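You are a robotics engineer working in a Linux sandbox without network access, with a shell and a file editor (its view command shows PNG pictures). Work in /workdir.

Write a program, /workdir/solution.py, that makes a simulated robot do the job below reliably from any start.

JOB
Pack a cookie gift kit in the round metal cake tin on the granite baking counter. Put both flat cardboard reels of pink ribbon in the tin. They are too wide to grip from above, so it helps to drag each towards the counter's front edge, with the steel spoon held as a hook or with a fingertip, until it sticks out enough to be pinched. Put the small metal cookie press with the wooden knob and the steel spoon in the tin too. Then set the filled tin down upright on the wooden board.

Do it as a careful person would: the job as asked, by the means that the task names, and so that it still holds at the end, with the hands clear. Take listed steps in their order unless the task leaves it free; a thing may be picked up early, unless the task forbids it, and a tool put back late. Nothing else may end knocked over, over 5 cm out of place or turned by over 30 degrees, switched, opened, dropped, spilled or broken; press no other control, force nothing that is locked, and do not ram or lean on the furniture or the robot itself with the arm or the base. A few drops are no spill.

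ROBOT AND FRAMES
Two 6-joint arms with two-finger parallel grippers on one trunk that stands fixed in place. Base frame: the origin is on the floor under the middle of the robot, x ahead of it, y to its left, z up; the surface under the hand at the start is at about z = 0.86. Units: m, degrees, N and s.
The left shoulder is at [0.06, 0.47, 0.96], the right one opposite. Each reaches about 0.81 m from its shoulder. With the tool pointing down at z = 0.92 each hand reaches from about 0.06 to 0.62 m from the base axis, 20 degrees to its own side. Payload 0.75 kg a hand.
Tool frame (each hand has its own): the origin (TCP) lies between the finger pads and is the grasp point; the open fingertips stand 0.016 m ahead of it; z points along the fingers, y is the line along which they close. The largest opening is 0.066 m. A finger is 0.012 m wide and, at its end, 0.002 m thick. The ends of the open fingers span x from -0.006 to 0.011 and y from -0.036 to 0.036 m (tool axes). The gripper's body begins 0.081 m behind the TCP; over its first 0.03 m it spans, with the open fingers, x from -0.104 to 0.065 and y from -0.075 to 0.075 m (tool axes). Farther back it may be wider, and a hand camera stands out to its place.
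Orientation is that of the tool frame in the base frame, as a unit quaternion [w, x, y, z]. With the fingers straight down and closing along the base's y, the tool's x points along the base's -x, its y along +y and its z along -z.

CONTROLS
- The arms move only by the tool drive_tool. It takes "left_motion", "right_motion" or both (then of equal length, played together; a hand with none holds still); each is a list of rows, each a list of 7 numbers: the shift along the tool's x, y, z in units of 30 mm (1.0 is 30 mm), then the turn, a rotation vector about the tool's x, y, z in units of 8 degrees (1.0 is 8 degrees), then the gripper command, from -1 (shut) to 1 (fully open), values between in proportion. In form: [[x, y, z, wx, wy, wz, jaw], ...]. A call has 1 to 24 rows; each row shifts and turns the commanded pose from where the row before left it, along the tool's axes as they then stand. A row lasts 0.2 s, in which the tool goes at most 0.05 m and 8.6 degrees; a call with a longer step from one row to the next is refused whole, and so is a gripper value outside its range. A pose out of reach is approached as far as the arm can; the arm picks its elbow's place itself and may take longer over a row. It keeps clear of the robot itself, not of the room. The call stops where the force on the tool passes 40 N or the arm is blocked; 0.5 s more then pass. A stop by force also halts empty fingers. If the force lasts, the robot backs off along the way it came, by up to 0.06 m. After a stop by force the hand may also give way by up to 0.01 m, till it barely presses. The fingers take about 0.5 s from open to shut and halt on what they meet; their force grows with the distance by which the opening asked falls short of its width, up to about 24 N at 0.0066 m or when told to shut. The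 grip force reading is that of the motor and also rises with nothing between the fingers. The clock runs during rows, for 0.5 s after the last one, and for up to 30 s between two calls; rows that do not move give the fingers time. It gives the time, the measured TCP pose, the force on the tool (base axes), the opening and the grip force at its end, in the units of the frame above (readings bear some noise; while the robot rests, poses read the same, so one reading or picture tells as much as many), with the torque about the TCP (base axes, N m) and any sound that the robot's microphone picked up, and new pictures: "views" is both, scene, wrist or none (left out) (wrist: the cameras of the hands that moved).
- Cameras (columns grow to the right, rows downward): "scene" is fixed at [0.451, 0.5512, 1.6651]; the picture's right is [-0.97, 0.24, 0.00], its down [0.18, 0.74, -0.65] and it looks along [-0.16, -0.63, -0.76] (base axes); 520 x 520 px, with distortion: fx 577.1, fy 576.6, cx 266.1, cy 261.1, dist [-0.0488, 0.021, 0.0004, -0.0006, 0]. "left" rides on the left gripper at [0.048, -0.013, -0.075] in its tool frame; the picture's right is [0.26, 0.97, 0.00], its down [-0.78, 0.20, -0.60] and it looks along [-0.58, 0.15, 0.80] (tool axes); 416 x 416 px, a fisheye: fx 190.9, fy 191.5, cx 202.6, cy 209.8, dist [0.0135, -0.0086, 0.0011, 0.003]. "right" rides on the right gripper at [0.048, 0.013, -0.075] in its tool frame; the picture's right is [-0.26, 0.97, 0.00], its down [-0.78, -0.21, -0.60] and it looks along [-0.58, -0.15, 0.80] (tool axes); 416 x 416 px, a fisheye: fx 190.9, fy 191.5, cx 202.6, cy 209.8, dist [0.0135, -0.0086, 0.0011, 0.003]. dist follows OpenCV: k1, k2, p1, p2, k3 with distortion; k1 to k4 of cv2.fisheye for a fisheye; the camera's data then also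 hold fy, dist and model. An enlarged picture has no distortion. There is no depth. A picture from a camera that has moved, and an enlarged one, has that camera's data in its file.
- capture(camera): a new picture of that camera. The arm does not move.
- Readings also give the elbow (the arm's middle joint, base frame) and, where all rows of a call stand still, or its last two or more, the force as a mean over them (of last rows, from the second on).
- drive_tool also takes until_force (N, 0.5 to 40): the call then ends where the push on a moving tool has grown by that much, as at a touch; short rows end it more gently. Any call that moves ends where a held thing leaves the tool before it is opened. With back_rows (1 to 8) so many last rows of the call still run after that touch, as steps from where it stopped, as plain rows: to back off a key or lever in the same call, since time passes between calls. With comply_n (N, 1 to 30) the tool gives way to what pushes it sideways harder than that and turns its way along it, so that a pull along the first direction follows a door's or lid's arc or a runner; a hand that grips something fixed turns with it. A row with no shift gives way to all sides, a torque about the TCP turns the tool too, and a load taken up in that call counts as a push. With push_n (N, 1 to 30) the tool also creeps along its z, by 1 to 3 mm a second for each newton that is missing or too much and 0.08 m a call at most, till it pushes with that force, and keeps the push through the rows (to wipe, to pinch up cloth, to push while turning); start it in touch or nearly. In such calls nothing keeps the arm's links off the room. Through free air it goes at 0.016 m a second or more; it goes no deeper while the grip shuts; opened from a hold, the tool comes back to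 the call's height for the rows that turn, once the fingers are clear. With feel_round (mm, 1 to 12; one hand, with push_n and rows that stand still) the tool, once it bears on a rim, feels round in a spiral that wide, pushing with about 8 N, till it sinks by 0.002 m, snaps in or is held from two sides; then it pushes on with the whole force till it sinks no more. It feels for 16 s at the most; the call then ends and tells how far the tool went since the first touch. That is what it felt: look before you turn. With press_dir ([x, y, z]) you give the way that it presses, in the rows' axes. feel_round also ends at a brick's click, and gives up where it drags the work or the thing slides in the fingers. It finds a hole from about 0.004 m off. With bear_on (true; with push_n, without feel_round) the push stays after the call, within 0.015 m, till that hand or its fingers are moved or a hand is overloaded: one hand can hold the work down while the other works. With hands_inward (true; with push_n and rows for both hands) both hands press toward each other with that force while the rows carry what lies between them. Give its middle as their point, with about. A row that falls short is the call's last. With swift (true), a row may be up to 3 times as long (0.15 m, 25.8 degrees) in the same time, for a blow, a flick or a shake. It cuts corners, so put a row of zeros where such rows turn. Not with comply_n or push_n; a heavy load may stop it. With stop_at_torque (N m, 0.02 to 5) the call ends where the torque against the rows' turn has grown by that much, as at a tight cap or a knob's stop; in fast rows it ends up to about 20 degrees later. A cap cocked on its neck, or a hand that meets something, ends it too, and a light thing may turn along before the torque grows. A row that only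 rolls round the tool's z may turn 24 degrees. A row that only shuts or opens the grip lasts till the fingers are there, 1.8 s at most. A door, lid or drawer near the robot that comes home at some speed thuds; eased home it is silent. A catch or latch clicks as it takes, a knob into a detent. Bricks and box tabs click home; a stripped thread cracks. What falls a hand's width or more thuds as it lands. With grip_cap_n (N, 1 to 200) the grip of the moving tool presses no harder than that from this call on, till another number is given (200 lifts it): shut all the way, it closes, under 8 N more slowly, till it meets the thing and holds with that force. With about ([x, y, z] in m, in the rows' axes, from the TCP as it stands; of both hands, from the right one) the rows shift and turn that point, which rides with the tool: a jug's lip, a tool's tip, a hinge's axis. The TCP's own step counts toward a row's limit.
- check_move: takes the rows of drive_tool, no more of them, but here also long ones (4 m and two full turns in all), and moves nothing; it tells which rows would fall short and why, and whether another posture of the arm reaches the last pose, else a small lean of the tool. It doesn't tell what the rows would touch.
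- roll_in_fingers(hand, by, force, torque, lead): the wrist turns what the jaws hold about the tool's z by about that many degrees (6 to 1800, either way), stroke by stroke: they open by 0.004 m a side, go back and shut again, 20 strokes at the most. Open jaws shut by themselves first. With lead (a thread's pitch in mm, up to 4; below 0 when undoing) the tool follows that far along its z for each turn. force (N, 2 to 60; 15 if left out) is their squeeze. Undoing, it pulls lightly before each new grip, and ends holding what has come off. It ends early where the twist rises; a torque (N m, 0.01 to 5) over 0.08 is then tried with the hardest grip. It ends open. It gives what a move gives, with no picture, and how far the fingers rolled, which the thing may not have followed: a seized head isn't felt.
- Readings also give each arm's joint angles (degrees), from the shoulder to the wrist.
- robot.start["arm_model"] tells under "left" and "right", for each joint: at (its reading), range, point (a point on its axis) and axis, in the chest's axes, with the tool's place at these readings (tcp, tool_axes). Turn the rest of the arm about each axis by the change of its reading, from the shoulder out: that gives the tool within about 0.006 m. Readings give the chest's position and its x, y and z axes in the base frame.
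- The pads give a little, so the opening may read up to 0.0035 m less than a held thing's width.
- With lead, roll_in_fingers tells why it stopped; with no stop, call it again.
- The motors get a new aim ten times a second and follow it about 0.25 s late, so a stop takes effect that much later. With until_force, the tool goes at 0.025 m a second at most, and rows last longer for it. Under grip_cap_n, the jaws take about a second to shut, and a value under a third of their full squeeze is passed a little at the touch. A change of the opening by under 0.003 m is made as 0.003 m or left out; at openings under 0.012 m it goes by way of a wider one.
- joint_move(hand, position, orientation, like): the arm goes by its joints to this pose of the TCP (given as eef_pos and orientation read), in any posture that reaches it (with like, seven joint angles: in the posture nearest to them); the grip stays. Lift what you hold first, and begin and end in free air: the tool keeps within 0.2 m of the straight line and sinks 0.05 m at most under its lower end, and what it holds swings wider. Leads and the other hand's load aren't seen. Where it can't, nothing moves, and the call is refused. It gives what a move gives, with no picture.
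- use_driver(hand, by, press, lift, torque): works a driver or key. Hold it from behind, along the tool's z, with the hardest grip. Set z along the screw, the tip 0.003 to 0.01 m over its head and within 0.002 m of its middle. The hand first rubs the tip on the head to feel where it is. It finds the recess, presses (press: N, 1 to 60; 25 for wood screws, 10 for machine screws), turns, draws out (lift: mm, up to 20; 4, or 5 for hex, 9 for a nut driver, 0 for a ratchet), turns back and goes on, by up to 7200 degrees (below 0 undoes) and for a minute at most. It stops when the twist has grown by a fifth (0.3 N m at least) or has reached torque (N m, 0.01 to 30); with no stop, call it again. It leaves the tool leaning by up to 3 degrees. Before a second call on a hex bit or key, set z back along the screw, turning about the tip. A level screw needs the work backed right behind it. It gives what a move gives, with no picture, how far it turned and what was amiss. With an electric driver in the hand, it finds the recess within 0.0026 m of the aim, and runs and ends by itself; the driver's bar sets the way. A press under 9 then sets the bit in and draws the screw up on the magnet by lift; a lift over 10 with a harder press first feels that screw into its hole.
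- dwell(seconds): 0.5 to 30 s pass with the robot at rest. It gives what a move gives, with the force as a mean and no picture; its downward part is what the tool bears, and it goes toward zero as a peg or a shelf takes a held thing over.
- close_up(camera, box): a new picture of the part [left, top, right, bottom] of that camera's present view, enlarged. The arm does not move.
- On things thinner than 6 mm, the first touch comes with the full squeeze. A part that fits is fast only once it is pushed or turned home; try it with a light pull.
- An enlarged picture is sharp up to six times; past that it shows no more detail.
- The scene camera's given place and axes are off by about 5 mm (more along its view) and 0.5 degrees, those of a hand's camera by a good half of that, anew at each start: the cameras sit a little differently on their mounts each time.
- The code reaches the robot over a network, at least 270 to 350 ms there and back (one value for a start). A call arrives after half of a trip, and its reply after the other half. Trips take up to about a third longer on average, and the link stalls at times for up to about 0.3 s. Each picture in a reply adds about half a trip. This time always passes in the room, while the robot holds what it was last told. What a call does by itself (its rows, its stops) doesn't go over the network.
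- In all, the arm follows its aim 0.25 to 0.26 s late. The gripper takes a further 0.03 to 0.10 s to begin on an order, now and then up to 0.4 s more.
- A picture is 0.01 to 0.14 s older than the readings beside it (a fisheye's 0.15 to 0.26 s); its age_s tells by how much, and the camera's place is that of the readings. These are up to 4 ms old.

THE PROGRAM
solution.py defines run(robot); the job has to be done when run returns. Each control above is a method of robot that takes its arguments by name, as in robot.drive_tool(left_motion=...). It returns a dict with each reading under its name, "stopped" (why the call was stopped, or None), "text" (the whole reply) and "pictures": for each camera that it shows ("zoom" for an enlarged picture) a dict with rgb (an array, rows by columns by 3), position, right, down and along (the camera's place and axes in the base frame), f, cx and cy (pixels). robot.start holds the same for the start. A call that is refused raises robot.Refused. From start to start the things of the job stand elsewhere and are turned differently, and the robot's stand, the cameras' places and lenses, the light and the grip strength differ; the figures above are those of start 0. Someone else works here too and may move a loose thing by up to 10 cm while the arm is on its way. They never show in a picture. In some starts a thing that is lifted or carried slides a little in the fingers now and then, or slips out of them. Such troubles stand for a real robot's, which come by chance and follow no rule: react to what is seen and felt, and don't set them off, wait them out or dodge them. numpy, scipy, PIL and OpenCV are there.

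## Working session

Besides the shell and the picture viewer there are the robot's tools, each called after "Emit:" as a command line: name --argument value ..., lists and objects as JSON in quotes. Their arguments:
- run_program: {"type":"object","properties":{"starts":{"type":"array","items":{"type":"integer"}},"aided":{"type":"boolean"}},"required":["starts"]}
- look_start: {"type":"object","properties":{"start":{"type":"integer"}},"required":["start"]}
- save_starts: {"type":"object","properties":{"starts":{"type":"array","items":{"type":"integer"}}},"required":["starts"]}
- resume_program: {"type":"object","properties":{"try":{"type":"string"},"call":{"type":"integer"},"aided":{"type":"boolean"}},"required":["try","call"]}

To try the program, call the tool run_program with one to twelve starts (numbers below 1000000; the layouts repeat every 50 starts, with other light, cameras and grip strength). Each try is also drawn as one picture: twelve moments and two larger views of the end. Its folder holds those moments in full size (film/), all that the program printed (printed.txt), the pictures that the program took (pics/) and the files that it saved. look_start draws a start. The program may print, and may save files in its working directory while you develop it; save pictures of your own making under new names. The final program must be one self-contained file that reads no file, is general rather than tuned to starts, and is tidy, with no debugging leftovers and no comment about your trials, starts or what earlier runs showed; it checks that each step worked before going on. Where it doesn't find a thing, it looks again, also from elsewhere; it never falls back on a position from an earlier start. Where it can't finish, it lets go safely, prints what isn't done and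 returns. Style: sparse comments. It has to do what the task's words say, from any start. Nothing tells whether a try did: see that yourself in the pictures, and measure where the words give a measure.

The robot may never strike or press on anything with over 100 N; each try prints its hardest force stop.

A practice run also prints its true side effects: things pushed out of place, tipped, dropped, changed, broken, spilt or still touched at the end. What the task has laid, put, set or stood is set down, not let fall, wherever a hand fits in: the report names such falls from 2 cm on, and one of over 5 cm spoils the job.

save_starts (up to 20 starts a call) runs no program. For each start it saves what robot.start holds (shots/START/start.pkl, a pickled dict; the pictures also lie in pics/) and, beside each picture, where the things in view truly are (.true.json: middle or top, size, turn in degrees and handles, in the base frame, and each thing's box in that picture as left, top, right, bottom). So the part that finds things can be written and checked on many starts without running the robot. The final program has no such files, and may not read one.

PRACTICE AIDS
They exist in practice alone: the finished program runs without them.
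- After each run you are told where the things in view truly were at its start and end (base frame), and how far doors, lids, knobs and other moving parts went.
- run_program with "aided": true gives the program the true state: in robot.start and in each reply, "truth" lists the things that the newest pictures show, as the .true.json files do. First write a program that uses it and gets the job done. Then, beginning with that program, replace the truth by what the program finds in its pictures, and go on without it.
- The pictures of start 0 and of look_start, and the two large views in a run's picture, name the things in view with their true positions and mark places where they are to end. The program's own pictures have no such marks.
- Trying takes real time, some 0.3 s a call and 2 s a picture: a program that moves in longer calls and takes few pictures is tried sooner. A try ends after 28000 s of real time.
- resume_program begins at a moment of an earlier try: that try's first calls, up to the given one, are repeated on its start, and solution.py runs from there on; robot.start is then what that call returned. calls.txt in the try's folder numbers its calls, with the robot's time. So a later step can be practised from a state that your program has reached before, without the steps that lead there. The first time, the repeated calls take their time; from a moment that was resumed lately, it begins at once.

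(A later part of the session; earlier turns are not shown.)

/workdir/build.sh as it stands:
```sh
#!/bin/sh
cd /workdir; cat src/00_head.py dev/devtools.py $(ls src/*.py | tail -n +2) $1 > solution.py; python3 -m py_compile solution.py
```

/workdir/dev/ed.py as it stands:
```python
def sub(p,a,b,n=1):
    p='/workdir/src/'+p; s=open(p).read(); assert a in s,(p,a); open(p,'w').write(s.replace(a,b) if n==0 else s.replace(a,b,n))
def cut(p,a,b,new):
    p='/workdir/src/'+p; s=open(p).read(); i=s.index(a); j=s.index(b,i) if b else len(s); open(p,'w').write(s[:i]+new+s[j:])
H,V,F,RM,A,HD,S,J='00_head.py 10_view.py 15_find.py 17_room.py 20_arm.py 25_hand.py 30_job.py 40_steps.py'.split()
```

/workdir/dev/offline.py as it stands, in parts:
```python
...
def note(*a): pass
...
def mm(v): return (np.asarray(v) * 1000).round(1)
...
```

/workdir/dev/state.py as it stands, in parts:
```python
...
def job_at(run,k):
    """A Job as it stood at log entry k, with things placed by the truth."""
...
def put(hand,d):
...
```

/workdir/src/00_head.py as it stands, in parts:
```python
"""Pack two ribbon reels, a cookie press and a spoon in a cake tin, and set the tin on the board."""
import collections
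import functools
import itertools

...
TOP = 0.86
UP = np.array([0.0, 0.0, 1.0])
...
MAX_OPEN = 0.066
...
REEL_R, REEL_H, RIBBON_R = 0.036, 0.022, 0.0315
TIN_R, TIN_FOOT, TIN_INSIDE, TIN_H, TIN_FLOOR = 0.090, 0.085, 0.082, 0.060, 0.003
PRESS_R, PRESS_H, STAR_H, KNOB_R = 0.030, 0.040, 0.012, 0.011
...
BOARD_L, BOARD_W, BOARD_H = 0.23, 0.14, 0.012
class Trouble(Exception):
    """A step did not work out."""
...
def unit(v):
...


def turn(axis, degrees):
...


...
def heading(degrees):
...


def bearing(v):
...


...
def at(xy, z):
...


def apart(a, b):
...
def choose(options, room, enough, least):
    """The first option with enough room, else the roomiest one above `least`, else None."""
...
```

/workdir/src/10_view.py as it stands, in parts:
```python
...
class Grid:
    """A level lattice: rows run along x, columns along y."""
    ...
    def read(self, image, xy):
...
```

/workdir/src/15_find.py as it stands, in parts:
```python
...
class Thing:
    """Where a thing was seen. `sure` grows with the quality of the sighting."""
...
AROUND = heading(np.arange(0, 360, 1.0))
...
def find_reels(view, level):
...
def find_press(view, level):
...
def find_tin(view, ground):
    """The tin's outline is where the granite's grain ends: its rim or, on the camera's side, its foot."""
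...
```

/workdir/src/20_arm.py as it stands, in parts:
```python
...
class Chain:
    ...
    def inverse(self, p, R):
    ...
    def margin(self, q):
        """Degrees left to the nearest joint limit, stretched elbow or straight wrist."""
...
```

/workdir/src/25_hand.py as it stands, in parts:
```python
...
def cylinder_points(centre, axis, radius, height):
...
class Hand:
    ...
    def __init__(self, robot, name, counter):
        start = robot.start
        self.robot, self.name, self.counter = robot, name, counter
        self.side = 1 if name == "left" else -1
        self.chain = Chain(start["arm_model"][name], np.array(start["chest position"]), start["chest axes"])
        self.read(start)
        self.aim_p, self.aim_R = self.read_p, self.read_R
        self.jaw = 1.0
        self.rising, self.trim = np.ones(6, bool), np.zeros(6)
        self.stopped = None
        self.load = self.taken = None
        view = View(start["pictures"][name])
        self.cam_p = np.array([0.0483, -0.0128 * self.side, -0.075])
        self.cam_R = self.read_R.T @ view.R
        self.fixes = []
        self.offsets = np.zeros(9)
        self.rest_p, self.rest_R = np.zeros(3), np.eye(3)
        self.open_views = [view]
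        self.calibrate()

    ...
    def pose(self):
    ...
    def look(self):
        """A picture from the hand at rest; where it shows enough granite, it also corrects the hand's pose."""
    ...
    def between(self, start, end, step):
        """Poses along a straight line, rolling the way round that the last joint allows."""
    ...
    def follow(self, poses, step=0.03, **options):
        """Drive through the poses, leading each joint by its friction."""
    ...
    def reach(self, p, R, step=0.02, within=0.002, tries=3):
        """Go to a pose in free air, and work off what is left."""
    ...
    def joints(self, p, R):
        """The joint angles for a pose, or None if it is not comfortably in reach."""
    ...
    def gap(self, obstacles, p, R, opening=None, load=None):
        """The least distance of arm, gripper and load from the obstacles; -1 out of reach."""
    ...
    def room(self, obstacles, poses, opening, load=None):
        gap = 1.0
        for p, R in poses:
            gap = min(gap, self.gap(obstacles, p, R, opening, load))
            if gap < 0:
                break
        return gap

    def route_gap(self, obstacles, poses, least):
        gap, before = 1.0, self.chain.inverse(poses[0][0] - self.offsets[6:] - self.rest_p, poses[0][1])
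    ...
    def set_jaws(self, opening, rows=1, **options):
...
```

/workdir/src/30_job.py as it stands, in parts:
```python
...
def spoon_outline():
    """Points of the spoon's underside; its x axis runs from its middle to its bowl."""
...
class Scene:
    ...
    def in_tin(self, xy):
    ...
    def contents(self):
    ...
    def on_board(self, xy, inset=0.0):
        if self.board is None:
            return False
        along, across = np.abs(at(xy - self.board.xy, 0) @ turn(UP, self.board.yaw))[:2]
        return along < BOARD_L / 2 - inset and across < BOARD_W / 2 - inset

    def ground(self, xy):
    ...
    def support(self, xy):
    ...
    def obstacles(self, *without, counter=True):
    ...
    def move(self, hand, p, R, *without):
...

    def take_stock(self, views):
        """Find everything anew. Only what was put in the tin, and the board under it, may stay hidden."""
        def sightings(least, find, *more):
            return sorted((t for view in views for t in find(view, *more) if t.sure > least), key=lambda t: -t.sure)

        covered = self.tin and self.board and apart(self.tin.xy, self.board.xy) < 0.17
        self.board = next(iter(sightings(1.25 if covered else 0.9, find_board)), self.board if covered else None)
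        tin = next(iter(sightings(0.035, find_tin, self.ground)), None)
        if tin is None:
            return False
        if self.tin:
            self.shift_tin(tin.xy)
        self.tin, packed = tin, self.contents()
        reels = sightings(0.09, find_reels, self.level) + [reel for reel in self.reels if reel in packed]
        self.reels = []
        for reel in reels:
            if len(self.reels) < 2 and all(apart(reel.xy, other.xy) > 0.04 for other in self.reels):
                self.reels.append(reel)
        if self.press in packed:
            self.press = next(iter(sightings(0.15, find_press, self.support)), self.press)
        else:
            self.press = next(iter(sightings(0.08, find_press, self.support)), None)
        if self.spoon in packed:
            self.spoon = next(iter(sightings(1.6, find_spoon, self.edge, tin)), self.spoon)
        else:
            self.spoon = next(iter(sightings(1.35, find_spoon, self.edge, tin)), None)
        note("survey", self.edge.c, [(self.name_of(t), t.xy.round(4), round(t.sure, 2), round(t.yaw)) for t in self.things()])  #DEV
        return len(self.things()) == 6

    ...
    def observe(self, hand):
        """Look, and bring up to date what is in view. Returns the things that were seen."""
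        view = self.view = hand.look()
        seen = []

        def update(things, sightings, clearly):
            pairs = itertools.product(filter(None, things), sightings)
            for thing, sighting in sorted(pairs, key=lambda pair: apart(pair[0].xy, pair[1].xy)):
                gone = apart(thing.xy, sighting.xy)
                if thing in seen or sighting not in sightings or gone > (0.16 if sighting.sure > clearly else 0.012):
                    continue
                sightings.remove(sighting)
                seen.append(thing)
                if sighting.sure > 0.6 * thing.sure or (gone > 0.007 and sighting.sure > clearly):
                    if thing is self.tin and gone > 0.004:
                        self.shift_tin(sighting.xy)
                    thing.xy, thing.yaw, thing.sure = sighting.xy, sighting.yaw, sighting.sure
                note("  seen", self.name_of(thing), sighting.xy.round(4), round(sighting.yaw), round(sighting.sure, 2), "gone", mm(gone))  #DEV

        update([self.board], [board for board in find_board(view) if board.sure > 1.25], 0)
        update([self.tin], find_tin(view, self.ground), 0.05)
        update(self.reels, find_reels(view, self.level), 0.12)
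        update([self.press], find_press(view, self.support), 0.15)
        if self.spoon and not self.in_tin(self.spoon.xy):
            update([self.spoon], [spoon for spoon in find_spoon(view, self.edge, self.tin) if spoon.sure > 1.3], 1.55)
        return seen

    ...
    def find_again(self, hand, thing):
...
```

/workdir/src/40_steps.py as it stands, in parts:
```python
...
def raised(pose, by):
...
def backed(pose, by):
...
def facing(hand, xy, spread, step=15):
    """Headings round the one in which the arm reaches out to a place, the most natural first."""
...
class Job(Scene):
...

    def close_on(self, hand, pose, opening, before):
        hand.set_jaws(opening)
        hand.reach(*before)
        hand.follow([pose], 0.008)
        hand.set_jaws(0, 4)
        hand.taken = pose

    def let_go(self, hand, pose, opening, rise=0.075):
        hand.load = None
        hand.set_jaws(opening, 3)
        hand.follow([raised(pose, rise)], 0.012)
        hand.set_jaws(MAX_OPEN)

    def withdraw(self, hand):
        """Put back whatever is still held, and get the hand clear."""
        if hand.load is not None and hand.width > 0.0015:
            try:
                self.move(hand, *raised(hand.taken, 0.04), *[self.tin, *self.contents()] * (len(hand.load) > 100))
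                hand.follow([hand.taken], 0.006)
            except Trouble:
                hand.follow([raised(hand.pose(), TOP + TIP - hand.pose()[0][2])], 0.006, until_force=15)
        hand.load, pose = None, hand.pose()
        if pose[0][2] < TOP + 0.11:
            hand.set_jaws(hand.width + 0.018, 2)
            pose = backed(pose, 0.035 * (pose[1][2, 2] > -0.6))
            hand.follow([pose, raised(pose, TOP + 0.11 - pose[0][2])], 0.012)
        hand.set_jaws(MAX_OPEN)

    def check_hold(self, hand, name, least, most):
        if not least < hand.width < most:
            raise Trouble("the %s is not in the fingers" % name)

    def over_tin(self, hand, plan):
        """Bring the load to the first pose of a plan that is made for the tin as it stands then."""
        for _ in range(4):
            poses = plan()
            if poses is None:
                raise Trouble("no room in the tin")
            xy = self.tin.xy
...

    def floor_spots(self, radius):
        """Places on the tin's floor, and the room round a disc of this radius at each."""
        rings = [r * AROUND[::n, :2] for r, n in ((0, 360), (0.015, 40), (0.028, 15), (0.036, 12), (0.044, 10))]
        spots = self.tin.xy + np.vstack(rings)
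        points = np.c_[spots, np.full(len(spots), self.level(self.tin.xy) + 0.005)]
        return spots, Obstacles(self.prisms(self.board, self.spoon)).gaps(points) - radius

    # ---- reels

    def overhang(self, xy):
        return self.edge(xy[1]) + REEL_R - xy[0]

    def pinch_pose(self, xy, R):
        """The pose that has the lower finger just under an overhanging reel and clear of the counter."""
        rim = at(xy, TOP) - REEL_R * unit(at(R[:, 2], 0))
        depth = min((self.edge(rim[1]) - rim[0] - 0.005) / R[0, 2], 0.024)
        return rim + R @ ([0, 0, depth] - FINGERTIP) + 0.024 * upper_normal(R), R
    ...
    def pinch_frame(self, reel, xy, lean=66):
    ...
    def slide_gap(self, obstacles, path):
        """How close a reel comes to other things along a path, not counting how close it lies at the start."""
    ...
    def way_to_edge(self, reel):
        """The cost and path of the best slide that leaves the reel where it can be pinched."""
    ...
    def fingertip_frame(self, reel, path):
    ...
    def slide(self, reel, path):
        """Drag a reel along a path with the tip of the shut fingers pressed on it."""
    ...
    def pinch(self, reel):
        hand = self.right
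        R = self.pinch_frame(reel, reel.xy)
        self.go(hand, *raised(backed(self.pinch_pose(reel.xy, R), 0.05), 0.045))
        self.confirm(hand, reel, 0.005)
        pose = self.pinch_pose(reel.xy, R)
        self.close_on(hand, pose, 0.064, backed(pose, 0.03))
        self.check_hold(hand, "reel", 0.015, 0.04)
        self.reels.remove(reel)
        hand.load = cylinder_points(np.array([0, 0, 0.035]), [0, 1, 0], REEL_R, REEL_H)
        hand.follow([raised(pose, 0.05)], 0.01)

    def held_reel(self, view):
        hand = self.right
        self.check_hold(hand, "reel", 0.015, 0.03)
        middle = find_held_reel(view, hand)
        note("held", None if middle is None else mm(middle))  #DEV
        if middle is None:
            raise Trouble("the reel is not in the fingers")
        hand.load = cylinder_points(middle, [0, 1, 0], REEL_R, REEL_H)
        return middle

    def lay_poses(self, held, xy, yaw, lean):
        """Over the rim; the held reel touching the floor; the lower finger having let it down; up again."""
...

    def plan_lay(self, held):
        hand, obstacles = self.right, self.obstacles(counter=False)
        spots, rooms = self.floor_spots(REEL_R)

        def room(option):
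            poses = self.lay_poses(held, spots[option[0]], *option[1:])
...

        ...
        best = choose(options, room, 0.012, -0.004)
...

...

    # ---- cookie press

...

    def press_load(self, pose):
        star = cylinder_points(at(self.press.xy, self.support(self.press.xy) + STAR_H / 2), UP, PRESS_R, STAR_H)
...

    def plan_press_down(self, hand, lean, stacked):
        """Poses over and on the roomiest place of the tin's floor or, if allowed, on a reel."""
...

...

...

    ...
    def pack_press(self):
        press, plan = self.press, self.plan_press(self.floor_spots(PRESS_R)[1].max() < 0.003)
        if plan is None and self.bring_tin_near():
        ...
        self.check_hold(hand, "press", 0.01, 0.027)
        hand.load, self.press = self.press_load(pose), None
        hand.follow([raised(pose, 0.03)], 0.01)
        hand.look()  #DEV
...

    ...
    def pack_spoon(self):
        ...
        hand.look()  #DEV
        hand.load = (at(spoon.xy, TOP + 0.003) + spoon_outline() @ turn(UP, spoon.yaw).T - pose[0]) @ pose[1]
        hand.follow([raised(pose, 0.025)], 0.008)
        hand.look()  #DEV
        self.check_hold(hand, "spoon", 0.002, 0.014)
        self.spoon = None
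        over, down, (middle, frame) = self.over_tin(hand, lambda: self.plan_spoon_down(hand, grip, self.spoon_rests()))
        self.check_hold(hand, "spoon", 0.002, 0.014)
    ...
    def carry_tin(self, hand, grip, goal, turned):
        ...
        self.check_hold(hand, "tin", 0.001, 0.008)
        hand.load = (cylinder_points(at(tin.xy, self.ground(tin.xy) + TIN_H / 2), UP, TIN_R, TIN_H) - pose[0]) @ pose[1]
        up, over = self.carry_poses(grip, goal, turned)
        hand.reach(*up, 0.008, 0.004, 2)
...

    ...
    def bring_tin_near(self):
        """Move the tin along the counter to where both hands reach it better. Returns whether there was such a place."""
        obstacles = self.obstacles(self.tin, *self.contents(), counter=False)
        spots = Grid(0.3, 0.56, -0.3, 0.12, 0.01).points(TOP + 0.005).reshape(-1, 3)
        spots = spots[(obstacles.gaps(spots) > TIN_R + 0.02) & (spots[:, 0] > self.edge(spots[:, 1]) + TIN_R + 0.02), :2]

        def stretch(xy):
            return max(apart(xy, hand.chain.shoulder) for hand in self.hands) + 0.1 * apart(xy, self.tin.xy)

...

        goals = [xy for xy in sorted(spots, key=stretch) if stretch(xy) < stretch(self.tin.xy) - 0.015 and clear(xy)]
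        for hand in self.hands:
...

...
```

```bash
cd /workdir && cat > /tmp/p5.py <<'E'
exec(open('/workdir/dev/state.py').read())
J,L=job_at('010_start2',22); hand=J.right; put(hand,L[22])
J.tin=Thing((0.53,-0.126)); J.reels=[Thing((0.510,-0.088))]; J.board=Thing((0.5,0.16)); J.press=Thing((0.46,0.025))
held=np.array([0.004,0,0.04]); hand.load=cylinder_points(held,[0,1,0],REEL_R,REEL_H)
spots,rooms=J.floor_spots(REEL_R)
print(mm(hand.rest_p))
for rest in (hand.rest_p, np.array([0.008,0,0])):
  hand.rest_p=rest
  P=J.lay_poses(held,spots[96],-49.7,30)
  print(mm(spots[96]-J.tin.xy),hand.q,[hand.joints(*p) for p in P],hand.chain.range.T)
  for p,R in hand.between(hand.pose(),P[0],0.04): 
    q=hand.chain.inverse(p-hand.rest_p,R); print(p.round(3),None if q is None else q.round(),round(hand.chain.margin(q)),mm(hand.gap(J.obstacles(),p,R,load=hand.load)))
E
python3 /tmp/p5.py
```

```text
[-1.2  6.1  3. ]
[ 33.7 -28.3] [ 87.2  21.7 110.7 -72.4  70.8  40.1] [None, None, array([ 43.10282896,  60.21897981,  25.20598966, -30.10676655,  95.42064929,   0.10212594]), None] [[-175. -104.    2. -175. -105. -175.]
 [ 175.   70.  178.  175.  126.  175.]]
[ 0.293 -0.084  0.94 ] [ 81.  20. 109. -70.  68.  36.] 34 33.5
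[ 0.328 -0.093  0.949] [ 75.  19. 105. -65.  66.  31.] 32 37.8
[ 0.363 -0.103  0.959] [ 69.  19. 100. -59.  65.  25.] 32 12.8
[ 0.397 -0.112  0.968] [ 63.  20.  93. -52.  66.  19.] 32 -1.9
[ 0.432 -0.121  0.977] [ 58.  23.  85. -46.  69.  12.] 34 1.9
[ 0.467 -0.13   0.987] [ 53.  28.  74. -40.  74.   6.] 37 19.9
[ 0.502 -0.139  0.996] [ 48.  34.  59. -36.  82.   1.] 30 33.8
[ 0.537 -0.148  1.005] [ 44.  45.  37. -32.  94.  -5.] 16 30.5
[ 0.572 -0.157  1.014] None -90 -1000.0
[ 33.7 -28.3] [ 87.2  21.7 110.7 -72.4  70.8  40.1] [None, array([ 41.51439919,  60.90290997,  18.85729642, -30.45484574,  99.51967059,  -4.14995696]), array([ 44.14942259,  58.61151674,  27.79460885, -30.05300306,  95.09482454,   1.50310934]), None] [[-175. -104.    2. -175. -105. -175.]
 [ 175.   70.  178.  175.  126.  175.]]
[ 0.301 -0.09   0.938] [ 81.  20. 109. -70.  68.  36.] 34 30.9
[ 0.335 -0.098  0.947] [ 75.  19. 105. -65.  66.  31.] 32 35.5
[ 0.369 -0.107  0.957] [ 70.  19. 100. -59.  65.  25.] 32 6.2
[ 0.403 -0.115  0.966] [ 64.  20.  93. -52.  66.  19.] 33 -0.9
[ 0.436 -0.124  0.976] [ 59.  23.  84. -46.  69.  13.] 34 3.1
[ 0.47  -0.132  0.986] [ 54.  28.  74. -40.  74.   7.] 37 19.8
[ 0.504 -0.14   0.995] [ 49.  34.  59. -36.  82.   2.] 30 33.1
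[ 0.538 -0.149  1.005] [ 45.  45.  37. -33.  94.  -4.] 16 29.7
[ 0.572 -0.157  1.014] None -90 -1000.0
```

```bash
cd /workdir && cat > /tmp/e.py <<'E'
exec(open('/workdir/dev/ed.py').read())
sub(S,"return along < BOARD_L / 2 - inset and across < BOARD_W / 2 - inset","return bool(along < BOARD_L / 2 - inset and across < BOARD_W / 2 - inset)")
sub(S,'''    def take_stock(self, views):''','''    def plausible(self, sightings):
        """Without the reflections in the tin's wall, and the faint look-alikes in the board's grain."""
        return [t for t in sightings if not 0.066 < apart(t.xy, self.tin.xy) < 0.108
                and (t.sure > 0.3 or self.in_tin(t.xy) or not self.on_board(t.xy, -0.01))]

    def take_stock(self, views):''')
sub(S,"reels = sightings(0.09, find_reels, self.level) + [","reels = self.plausible(sightings(0.1, find_reels, self.level)) + [")
cut(S,"        if self.press in packed:","        note(\"survey\"",'''        press, spoon = (thing if thing in packed else None for thing in (self.press, self.spoon))
        self.press = next(iter(self.plausible(sightings(0.15 if press else 0.09, find_press, self.support))), press)
        self.spoon = next(iter(sightings(1.6 if spoon else 1.35, find_spoon, self.edge, tin)), spoon)
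''')
sub(S,"update([self.tin], find_tin(view, self.ground), 0.05)","update([self.tin], find_tin(view, self.ground), 0.06)")
sub(S,"update(self.reels, find_reels(view, self.level), 0.12)","update(self.reels, self.plausible(find_reels(view, self.level)), 0.12)")
sub(S,"update([self.press], find_press(view, self.support), 0.15)","update([self.press], self.plausible(find_press(view, self.support)), 0.15)")
sub(HD,'''            if gap < 0:
                break
        return gap

    def route_gap''','''            if gap < -0.012:
                break
        return gap

    def route_gap''')
sub(HD,"self.load = self.taken = None","self.load = self.put_back = None")
cut(J,"    def close_on(","    def check_hold(",'''    def close_on(self, hand, pose, opening, before):
        hand.set_jaws(opening)
        hand.reach(*before)
        hand.follow([pose], 0.008)
        hand.set_jaws(0, 4)

    def take(self, hand, pose, points, *moving):
        """Count the points as the hand's load; if the step fails, it goes back to this pose."""
        def put_back():
            self.move(hand, *raised(pose, 0.03), *moving)
            hand.follow([pose], 0.006)

        hand.load, hand.put_back = (points - pose[0]) @ pose[1], put_back

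    def let_go(self, hand, pose, opening, rise=0.075):
        hand.load = None
        hand.set_jaws(opening, 3)
        hand.follow([raised(pose, rise)], 0.012)
        hand.set_jaws(MAX_OPEN)

    def withdraw(self, hand):
        """Set down whatever is still held, and get the hand clear."""
        put_back, hand.put_back = hand.put_back, None
        if hand.load is not None and hand.width > 0.0015:
            if put_back:
                put_back()
            else:
                p, R = hand.pose()
                with contextlib.suppress(Trouble):
                    hand.follow([(p + (TOP - (p + hand.load @ R.T)[:, 2].min()) * UP, R)], 0.006, until_force=12)
        hand.load, pose = None, hand.pose()
        if pose[0][2] < TOP + 0.11:
            hand.set_jaws(hand.width + 0.018, 2)
            pose = backed(pose, 0.035 * (pose[1][2, 2] > -0.6))
            hand.follow([pose, raised(pose, TOP + 0.11 - pose[0][2])], 0.012)
        hand.set_jaws(MAX_OPEN)

''')
sub(H,"import collections\n","import collections\nimport contextlib\n")
sub(J,'''    # ---- reels
''','''    def counter_spots(self, radius, *without):
        """Places on the counter, and the room round a disc of this radius at each."""
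        points = Grid(0.3, 0.56, -0.34, 0.12, 0.01).points(TOP + 0.005).reshape(-1, 3)
        gaps = self.obstacles(*without, counter=False).gaps(points)
        return points[:, :2], np.minimum(gaps, points[:, 0] - self.edge(points[:, 1])) - radius

    # ---- reels
''')
cut(J,"        self.reels.remove(reel)","    def held_reel(",'''        self.reels.remove(reel)
        hand.load, hand.put_back = cylinder_points(self.HELD, [0, 1, 0], REEL_R, REEL_H), self.lay_aside
        hand.follow([raised(pose, 0.05)], 0.01)

''')
sub(J,"    SAG = 7\n","    HELD = np.array([0.004, 0.0, 0.037])\n    SAG = 7\n")
cut(J,"    def plan_lay(","    # ---- cookie press",'''    def plan_lay(self, held, spots, rooms):
        hand, obstacles = self.right, self.obstacles(counter=False)
        load = cylinder_points(held, [0, 1, 0], REEL_R, REEL_H)

        def room(option):
            poses = self.lay_poses(held, spots[option[0]], *option[1:])
            gap = min(rooms[option[0]], hand.room(obstacles, poses[2:], MAX_OPEN))
            return gap if gap < -0.008 else min(gap, hand.room(obstacles, poses[:2], MAX_OPEN, load))

        options = [(i, yaw, lean) for i in np.argsort(-rooms)[:20] for yaw in facing(hand, spots[i], 75) for lean in (30, 20, 10)]
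        best = choose(options, room, 0.012, -0.008)
        note("lay", best, best and mm(room(best)))  #DEV
        return best and self.lay_poses(held, spots[best[0]], *best[1:])

    def let_down(self, touch, clear, away):
        """Stand the held reel on its far edge, and let it down along the lower finger."""
        hand = self.right
        hand.reach(*raised(touch, 0.07))
        hand.reach(*raised(touch, 0.012), 0.012)
        hand.follow([touch], 0.006)
        self.check_hold(hand, "reel", 0.015, 0.035)
        hand.load = None
        hand.set_jaws(MAX_OPEN, 6)
        hand.follow([clear], 0.004)
        hand.follow([away], 0.015)

    def lay_aside(self):
        poses = self.plan_lay(self.HELD, *self.counter_spots(REEL_R))
        if poses is None:
            raise Trouble("no room on the counter")
        self.move(self.right, *poses[0])
        self.let_down(*poses[1:])

    def lay_in_tin(self):
        hand = self.right
        held = self.held_reel(hand.look())
        _, touch, clear, away = self.over_tin(hand, lambda: self.plan_lay(held, *self.floor_spots(REEL_R)))
        slid = touch[1] @ (self.held_reel(self.view) - held)
        self.let_down((touch[0] - slid, touch[1]), clear, away)
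        reel = Thing(touch[0] + touch[1] @ (held + [0, 0, REEL_R]) - REEL_R * unit(at(touch[1][:, 2], 0)), 0)
        self.reels.append(reel)
        self.find_again(hand, reel)

    def make_room(self, radius):
        """Slide the reels in the tin to its wall, side by side, till a disc of this radius fits on the floor."""
        packed = [reel for reel in self.reels if self.in_tin(reel.xy)]
        across = heading(bearing(self.tin.xy - self.right.chain.shoulder[:2]) + 90)[:2]
        for reel in 2 * sorted(packed, key=lambda reel: apart(reel.xy, self.tin.xy)):
            if self.floor_spots(radius)[1].max() > 0.007:
                return
            obstacles = self.obstacles(reel, self.board, counter=False)

            def cost(path):
                beside = [abs(apart(path[1], other.xy) - 2 * REEL_R - 0.002) for other in packed if other is not reel]
                place = min(beside, default=-abs((path[1] - self.tin.xy) @ across))
                return place + 0.2 * apart(*path) + 10 * max(-0.002 - self.slide_gap(obstacles, path), 0)

            paths = sorted(([reel.xy, self.tin.xy + (TIN_INSIDE - REEL_R) * way] for way in AROUND[::4, :2]), key=cost)
            path = next((path for path in paths[:15] if self.fingertip_frame(reel, path) is not None), None)
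            if path and apart(*path) > 0.005:
                self.slide(reel, path)

    def pack_reel(self):
        ways = [(self.way_to_edge(reel), reel) for reel in self.reels if not self.in_tin(reel.xy)]
        (cost, path), reel = min(ways, key=lambda way: way[0][0])
        note("slide", round(cost, 3), path and np.round(path, 4).tolist(), mm(self.overhang(reel.xy)))  #DEV
        if self.overhang(reel.xy) < 0.018 or self.pinch_frame(reel, reel.xy) is None:
            if path is None:
                raise Trouble("no way to the edge for a reel")
            return self.slide(reel, path)
        self.make_room(REEL_R)
        if self.plan_lay(self.HELD, *self.floor_spots(REEL_R)) is None:
            if not self.bring_tin_near():
                raise Trouble("no room in the tin")
        else:
            self.pinch(reel)
            self.lay_in_tin()

''')
cut(J,"    def press_load(","    def plan_press_down(","")
sub(J,'''        press, plan = self.press, self''','''        self.make_room(PRESS_R)
        press, plan = self.press, self''')
sub(J,'''        hand.load, self.press = self.press_load(pose), None
''','''        self.take(hand, pose, cylinder_points(at(press.xy, self.support(press.xy) + STAR_H / 2), UP, PRESS_R, STAR_H))
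        self.press = None
''')
sub(J,'''        hand.load = (at(spoon.xy, TOP + 0.003) + spoon_outline() @ turn(UP, spoon.yaw).T - pose[0]) @ pose[1]
''','''        self.take(hand, pose, at(spoon.xy, self.ground(spoon.xy) + 0.003) + spoon_outline() @ turn(UP, spoon.yaw).T)
        self.spoon = None
''')
sub(J,'''        self.check_hold(hand, "spoon", 0.002, 0.014)
        self.spoon = None
''','''        self.check_hold(hand, "spoon", 0.002, 0.014)
''')
sub(J,'''        hand.load = (cylinder_points(at(tin.xy, self.ground(tin.xy) + TIN_H / 2), UP, TIN_R, TIN_H) - pose[0]) @ pose[1]
''','''        body = cylinder_points(at(tin.xy, self.ground(tin.xy) + TIN_H / 2), UP, TIN_R, TIN_H)
        self.take(hand, pose, body, tin, *self.contents())
''')
cut(J,"        spots = Grid(0.3, 0.56, -0.3, 0.12, 0.01)","\n        def stretch",'''        spots, rooms = self.counter_spots(TIN_R, self.tin, *self.contents())
''')
sub(J,"sorted(spots, key=stretch) if","sorted(spots[rooms > 0.02], key=stretch) if")
E
python3 /tmp/e.py && ./build.sh && echo ok
```

```text
ok
```

Emit:
run_program --starts '[0,1,2,3]' --aided true

```text
start 0: the program ran to its end; ended at 572 s after 263 calls; force stops 0; side effects: none; picture: runs/011_start0/film.png
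truly, at the start (base frame, m): ribbon reel middle [0.353, -0.025, 0.871], turned 112.0 degrees; round cake tin middle [0.516, -0.17, 0.89], turned -97.0 degrees; ribbon reel middle [0.334, -0.157, 0.871], turned -60.0 degrees; star cookie press middle [0.443, 0.02, 0.88], turned 90.0 degrees; table spoon middle [0.35, 0.07, 0.863], turned -180.0 degrees; wooden spice board middle [0.5, 0.16, 0.866], turned -180.0 degrees; dish of apricot glaze middle [0.42, -0.37, 0.873], turned 90.0 degrees; stand mixer bowl middle [0.54, 0.331, 0.954], turned -90.0 degrees; stand mixer tilt head middle [0.597, 0.35, 1.15], turned to -0.0 degrees (shut 0.0, open 55.0)
truly, at the end (base frame, m): ribbon reel middle [0.467, 0.13, 0.886], turned -130.0 degrees; round cake tin middle [0.484, 0.165, 0.902], turned -35.0 degrees; ribbon reel middle [0.526, 0.18, 0.886], turned 29.0 degrees; star cookie press middle [0.47, 0.213, 0.895], turned 136.0 degrees; table spoon middle [0.491, 0.187, 0.914], turned -156.0 degrees; wooden spice board middle [0.5, 0.16, 0.866], turned -180.0 degrees; dish of apricot glaze middle [0.42, -0.37, 0.873], turned 90.0 degrees
truly, parts that move: stand mixer tilt head turns from 0 (shut) to 55 (open) degrees: -0 at the start, -0 to -0 on the way, -0 at the end; baking counter first drawer slides from 0 (shut) to 380 (open) mm: 0 at the start, 0 to 0 on the way, 0 at the end; stand mixer speed dial turns from 0 (shut) to 120 (open) degrees: 0 at the start, 0 to 0 on the way, 0 at the end; kitchen scale tare button slides from 0 (shut) to 2 (open) mm: -0 at the start, -0 to -0 on the way, -0 at the end; stand mixer whisk turns from 0 (shut) to 360 (open) degrees: 0 at the start, 0 to 0 on the way, 0 at the end; icing turntable plate turns from 0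 (shut) to 360 (open) degrees: 0 at the start, 0 to 0 on the way, 0 at the end; baking counter second drawer slides from 0 (shut) to 380 (open) mm: 0 at the start, 0 to 0 on the way, 0 at the end; tart shell iron lid turns from 0 (shut) to 100 (open) degrees: -0 at the start, -0 to -0 on the way, -0 at the end
the right arm stopped: stopped in row 9 (right hand): the held thing left the tool; the commanded pose is now the measured one
the tin is not in the fingers
Not done: the tin on the board

start 1: the program ran to its end; ended at 466 s after 208 calls; force stops 0; side effects: none; picture: runs/011_start1/film.png
truly, at the start (base frame, m): ribbon reel middle [0.282, -0.033, 0.871], turned 61.0 degrees; round cake tin middle [0.48, -0.08, 0.89], turned 90.0 degrees; ribbon reel middle [0.271, -0.209, 0.871], turned -168.0 degrees; star cookie press middle [0.446, 0.069, 0.88], turned -173.0 degrees; table spoon middle [0.3, 0.12, 0.863], turned 180.0 degrees; wooden spice board middle [0.45, 0.21, 0.866], turned -180.0 degrees; dish of apricot glaze middle [0.37, -0.32, 0.873], turned 90.0 degrees; stand mixer bowl middle [0.49, 0.38, 0.954], turned -90.0 degrees; stand mixer whisk middle [0.49, 0.4, 0.947], turned to 0.0 degrees (shut 0.0, open 360.0); stand mixer tilt head middle [0.548, 0.4, 1.15], turned to -0.0 degrees (shut 0.0, open 55.0); baking counter second drawer middle [0.408, -0.21, 0.716], slid to 0.0 (shut 0.0, open 0.38); pastry brush middle [0.37, -0.45, 0.866], turned 180.0 degrees; plain layer gateau middle [0.65, -0.28, 0.978], turned 90.0 degrees; stand mixer speed dial middle [0.64, 0.344, 1.01], turned to 0.0 degrees (shut 0.0, open 120.0); icing turntable plate middle [0.65, -0.28, 0.946], turned to 0.0 degrees (shut 0.0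, open 360.0)
truly, at the end (base frame, m): ribbon reel middle [0.411, 0.239, 0.886], turned 140.0 degrees; round cake tin middle [0.44, 0.208, 0.902], turned 141.0 degrees; ribbon reel middle [0.481, 0.223, 0.886], turned -82.0 degrees; star cookie press middle [0.415, 0.17, 0.895], turned -66.0 degrees; table spoon middle [0.464, 0.22, 0.92], turned 173.0 degrees; wooden spice board middle [0.45, 0.21, 0.866], turned -180.0 degrees; dish of apricot glaze middle [0.37, -0.32, 0.873], turned 90.0 degrees; pastry brush middle [0.37, -0.45, 0.866], turned 180.0 degrees; cookie dough round middle [0.322, -0.569, 0.867], turned -88.0 degrees; stand mixer bowl middle [0.49, 0.38, 0.954], turned -90.0 degrees; stand mixer whisk middle [0.49, 0.4, 0.947], turned to 0.0 degrees (shut 0.0, open 360.0)
truly, parts that move: stand mixer whisk turns from 0 (shut) to 360 (open) degrees: 0 at the start, 0 to 0 on the way, 0 at the end; stand mixer tilt head turns from 0 (shut) to 55 (open) degrees: -0 at the start, -0 to -0 on the way, -0 at the end; baking counter second drawer slides from 0 (shut) to 380 (open) mm: 0 at the start, 0 to 0 on the way, 0 at the end; stand mixer speed dial turns from 0 (shut) to 120 (open) degrees: 0 at the start, 0 to 0 on the way, 0 at the end; icing turntable plate turns from 0 (shut) to 360 (open) degrees: 0 at the start, 0 to 0 on the way, 0 at the end; baking counter first drawer slides from 0 (shut) to 380 (open) mm: 0 at the start, 0 to 0 on the way, 0 at the end; kitchen scale tare button slides from 0 (shut) to 2 (open) mm: -0 at the start, -0 to -0 on the way, -0 at the end; tart shell iron lid turns from 0 (shut) to 100 (open) degrees: -0 at the start, -0 to -0 on the way, -0 at the end
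the tin is not in the fingers
Done.

start 2: the program ran to its end; ended at 429 s after 204 calls; force stops 0; side effects: none; picture: runs/011_start2/film.png
truly, at the start (base frame, m): ribbon reel middle [0.347, -0.082, 0.871], turned 128.0 degrees; round cake tin middle [0.53, -0.13, 0.89], turned 90.0 degrees; ribbon reel middle [0.31, -0.257, 0.871], turned 142.0 degrees; star cookie press middle [0.458, 0.023, 0.88], turned 167.0 degrees; table spoon middle [0.314, 0.133, 0.863], turned 112.0 degrees; wooden spice board middle [0.5, 0.16, 0.866], turned -180.0 degrees; dish of apricot glaze middle [0.42, -0.37, 0.873], turned 90.0 degrees; stand mixer bowl middle [0.54, 0.331, 0.954], turned -90.0 degrees; stand mixer whisk middle [0.54, 0.35, 0.947], turned to 0.0 degrees (shut 0.0, open 360.0); pastry brush middle [0.42, -0.5, 0.866], turned -180.0 degrees; stand mixer tilt head middle [0.597, 0.35, 1.15], turned to -0.0 degrees (shut 0.0, open 55.0); baking counter second drawer middle [0.458, -0.26, 0.716], slid to 0.0 (shut 0.0, open 0.38); plain layer gateau middle [0.7, -0.33, 0.978], turned 90.0 degrees; kitchen scale tare button middle [0.654, -0.025, 0.879], slid to -0.0 (shut 0.0, open 0.002); icing turntable plate middle [0.7, -0.33, 0.946], turned to 0.0 degrees (shut 0.0, open 360.0)
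truly, at the end (base frame, m): ribbon reel middle [0.548, -0.084, 0.874], turned 174.0 degrees; round cake tin middle [0.532, -0.128, 0.89], turned 89.0 degrees; ribbon reel middle [0.559, -0.162, 0.874], turned 162.0 degrees; star cookie press middle [0.484, -0.136, 0.883], turned -149.0 degrees; table spoon middle [0.317, 0.131, 0.863], turned 112.0 degrees; wooden spice board middle [0.5, 0.16, 0.866], turned -180.0 degrees; dish of apricot glaze middle [0.42, -0.37, 0.873], turned 90.0 degrees
truly, parts that move: stand mixer whisk turns from 0 (shut) to 360 (open) degrees: 0 at the start, 0 to 0 on the way, 0 at the end; stand mixer tilt head turns from 0 (shut) to 55 (open) degrees: -0 at the start, -0 to -0 on the way, -0 at the end; baking counter second drawer slides from 0 (shut) to 380 (open) mm: 0 at the start, 0 to 0 on the way, 0 at the end; kitchen scale tare button slides from 0 (shut) to 2 (open) mm: -0 at the start, -0 to -0 on the way, -0 at the end; icing turntable plate turns from 0 (shut) to 360 (open) degrees: 0 at the start, 0 to 0 on the way, 0 at the end; baking counter first drawer slides from 0 (shut) to 380 (open) mm: 0 at the start, 0 to 0 on the way, 0 at the end; stand mixer speed dial turns from 0 (shut) to 120 (open) degrees: 0 at the start, 0 to 0 on the way, 0 at the end; tart shell iron lid turns from 0 (shut) to 100 (open) degrees: -0 at the start, -0 to -0 on the way, -0 at the end
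the press has moved
the spoon has moved
the spoon has moved
the right arm stopped: fell short
no clear way for the right arm
the right arm stopped: fell short
the right arm stopped: fell short
the right arm stopped: fell short
no clear way for the right arm
the right arm stopped: fell short
the right arm stopped: fell short
the right arm stopped: fell short
no clear way for the right arm
the right arm stopped: fell short
the right arm stopped: fell short
the right arm stopped: fell short
the right arm stopped: fell short
the right arm stopped: fell short
Not done: the spoon in the tin; the tin on the board

start 3: the program ran to its end; ended at 466 s after 223 calls; force stops 0; side effects: none; picture: runs/011_start3/film.png
truly, at the start (base frame, m): ribbon reel middle [0.301, -0.07, 0.871], turned 59.0 degrees; round cake tin middle [0.48, -0.18, 0.89], turned 90.0 degrees; ribbon reel middle [0.262, -0.304, 0.871], turned 62.0 degrees; star cookie press middle [0.393, -0.03, 0.88], turned 90.0 degrees; table spoon middle [0.3, 0.02, 0.863], turned 180.0 degrees; wooden spice board middle [0.45, 0.11, 0.866], turned -180.0 degrees; dish of apricot glaze middle [0.37, -0.42, 0.873], turned 90.0 degrees; stand mixer bowl middle [0.49, 0.28, 0.954], turned -90.0 degrees; stand mixer tilt head middle [0.548, 0.3, 1.15], turned to -0.0 degrees (shut 0.0, open 55.0); plain layer gateau middle [0.65, -0.38, 0.978], turned 90.0 degrees; pastry brush middle [0.37, -0.55, 0.866], turned 180.0 degrees; icing turntable plate middle [0.65, -0.38, 0.946], turned to 0.0 degrees (shut 0.0, open 360.0); kitchen scale tare button middle [0.604, -0.075, 0.879], slid to -0.0 (shut 0.0, open 0.002); baking counter second drawer middle [0.408, -0.31, 0.716], slid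 to 0.0 (shut 0.0, open 0.38); stand mixer speed dial middle [0.64, 0.244, 1.01], turned to 0.0 degrees (shut 0.0, open 120.0); icing turntable middle [0.65, -0.38, 0.9], turned -90.0 degrees
truly, at the end (base frame, m): ribbon reel middle [0.395, 0.121, 0.886], turned 146.0 degrees; round cake tin middle [0.413, 0.085, 0.902], turned 139.0 degrees; ribbon reel middle [0.456, 0.075, 0.886], turned 136.0 degrees; star cookie press middle [0.394, 0.047, 0.895], turned 111.0 degrees; table spoon middle [0.441, 0.074, 0.921], turned 144.0 degrees; wooden spice board middle [0.45, 0.11, 0.866], turned -180.0 degrees; dish of apricot glaze middle [0.37, -0.42, 0.873], turned 90.0 degrees; stand mixer whisk middle [0.49, 0.3, 0.947], turned to 0.0 degrees (shut 0.0, open 360.0); stand mixer bowl middle [0.49, 0.28, 0.954], turned -90.0 degrees; stand mixer tilt head middle [0.548, 0.3, 1.15], turned to -0.0 degrees (shut 0.0, open 55.0); pastry brush middle [0.37, -0.55, 0.866], turned 180.0 degrees
truly, parts that move: stand mixer tilt head turns from 0 (shut) to 55 (open) degrees: -0 at the start, -0 to -0 on the way, -0 at the end; icing turntable plate turns from 0 (shut) to 360 (open) degrees: 0 at the start, 0 to 0 on the way, 0 at the end; kitchen scale tare button slides from 0 (shut) to 2 (open) mm: -0 at the start, -0 to -0 on the way, -0 at the end; baking counter second drawer slides from 0 (shut) to 380 (open) mm: 0 at the start, 0 to 0 on the way, 0 at the end; stand mixer speed dial turns from 0 (shut) to 120 (open) degrees: 0 at the start, 0 to 0 on the way, 0 at the end; stand mixer whisk turns from 0 (shut) to 360 (open) degrees: 0 at the start, 0 to 0 on the way, 0 at the end; baking counter first drawer slides from 0 (shut) to 380 (open) mm: 0 at the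 start, 0 to 0 on the way, 0 at the end
the tin is not in the fingers
Not done: the tin on the board
```

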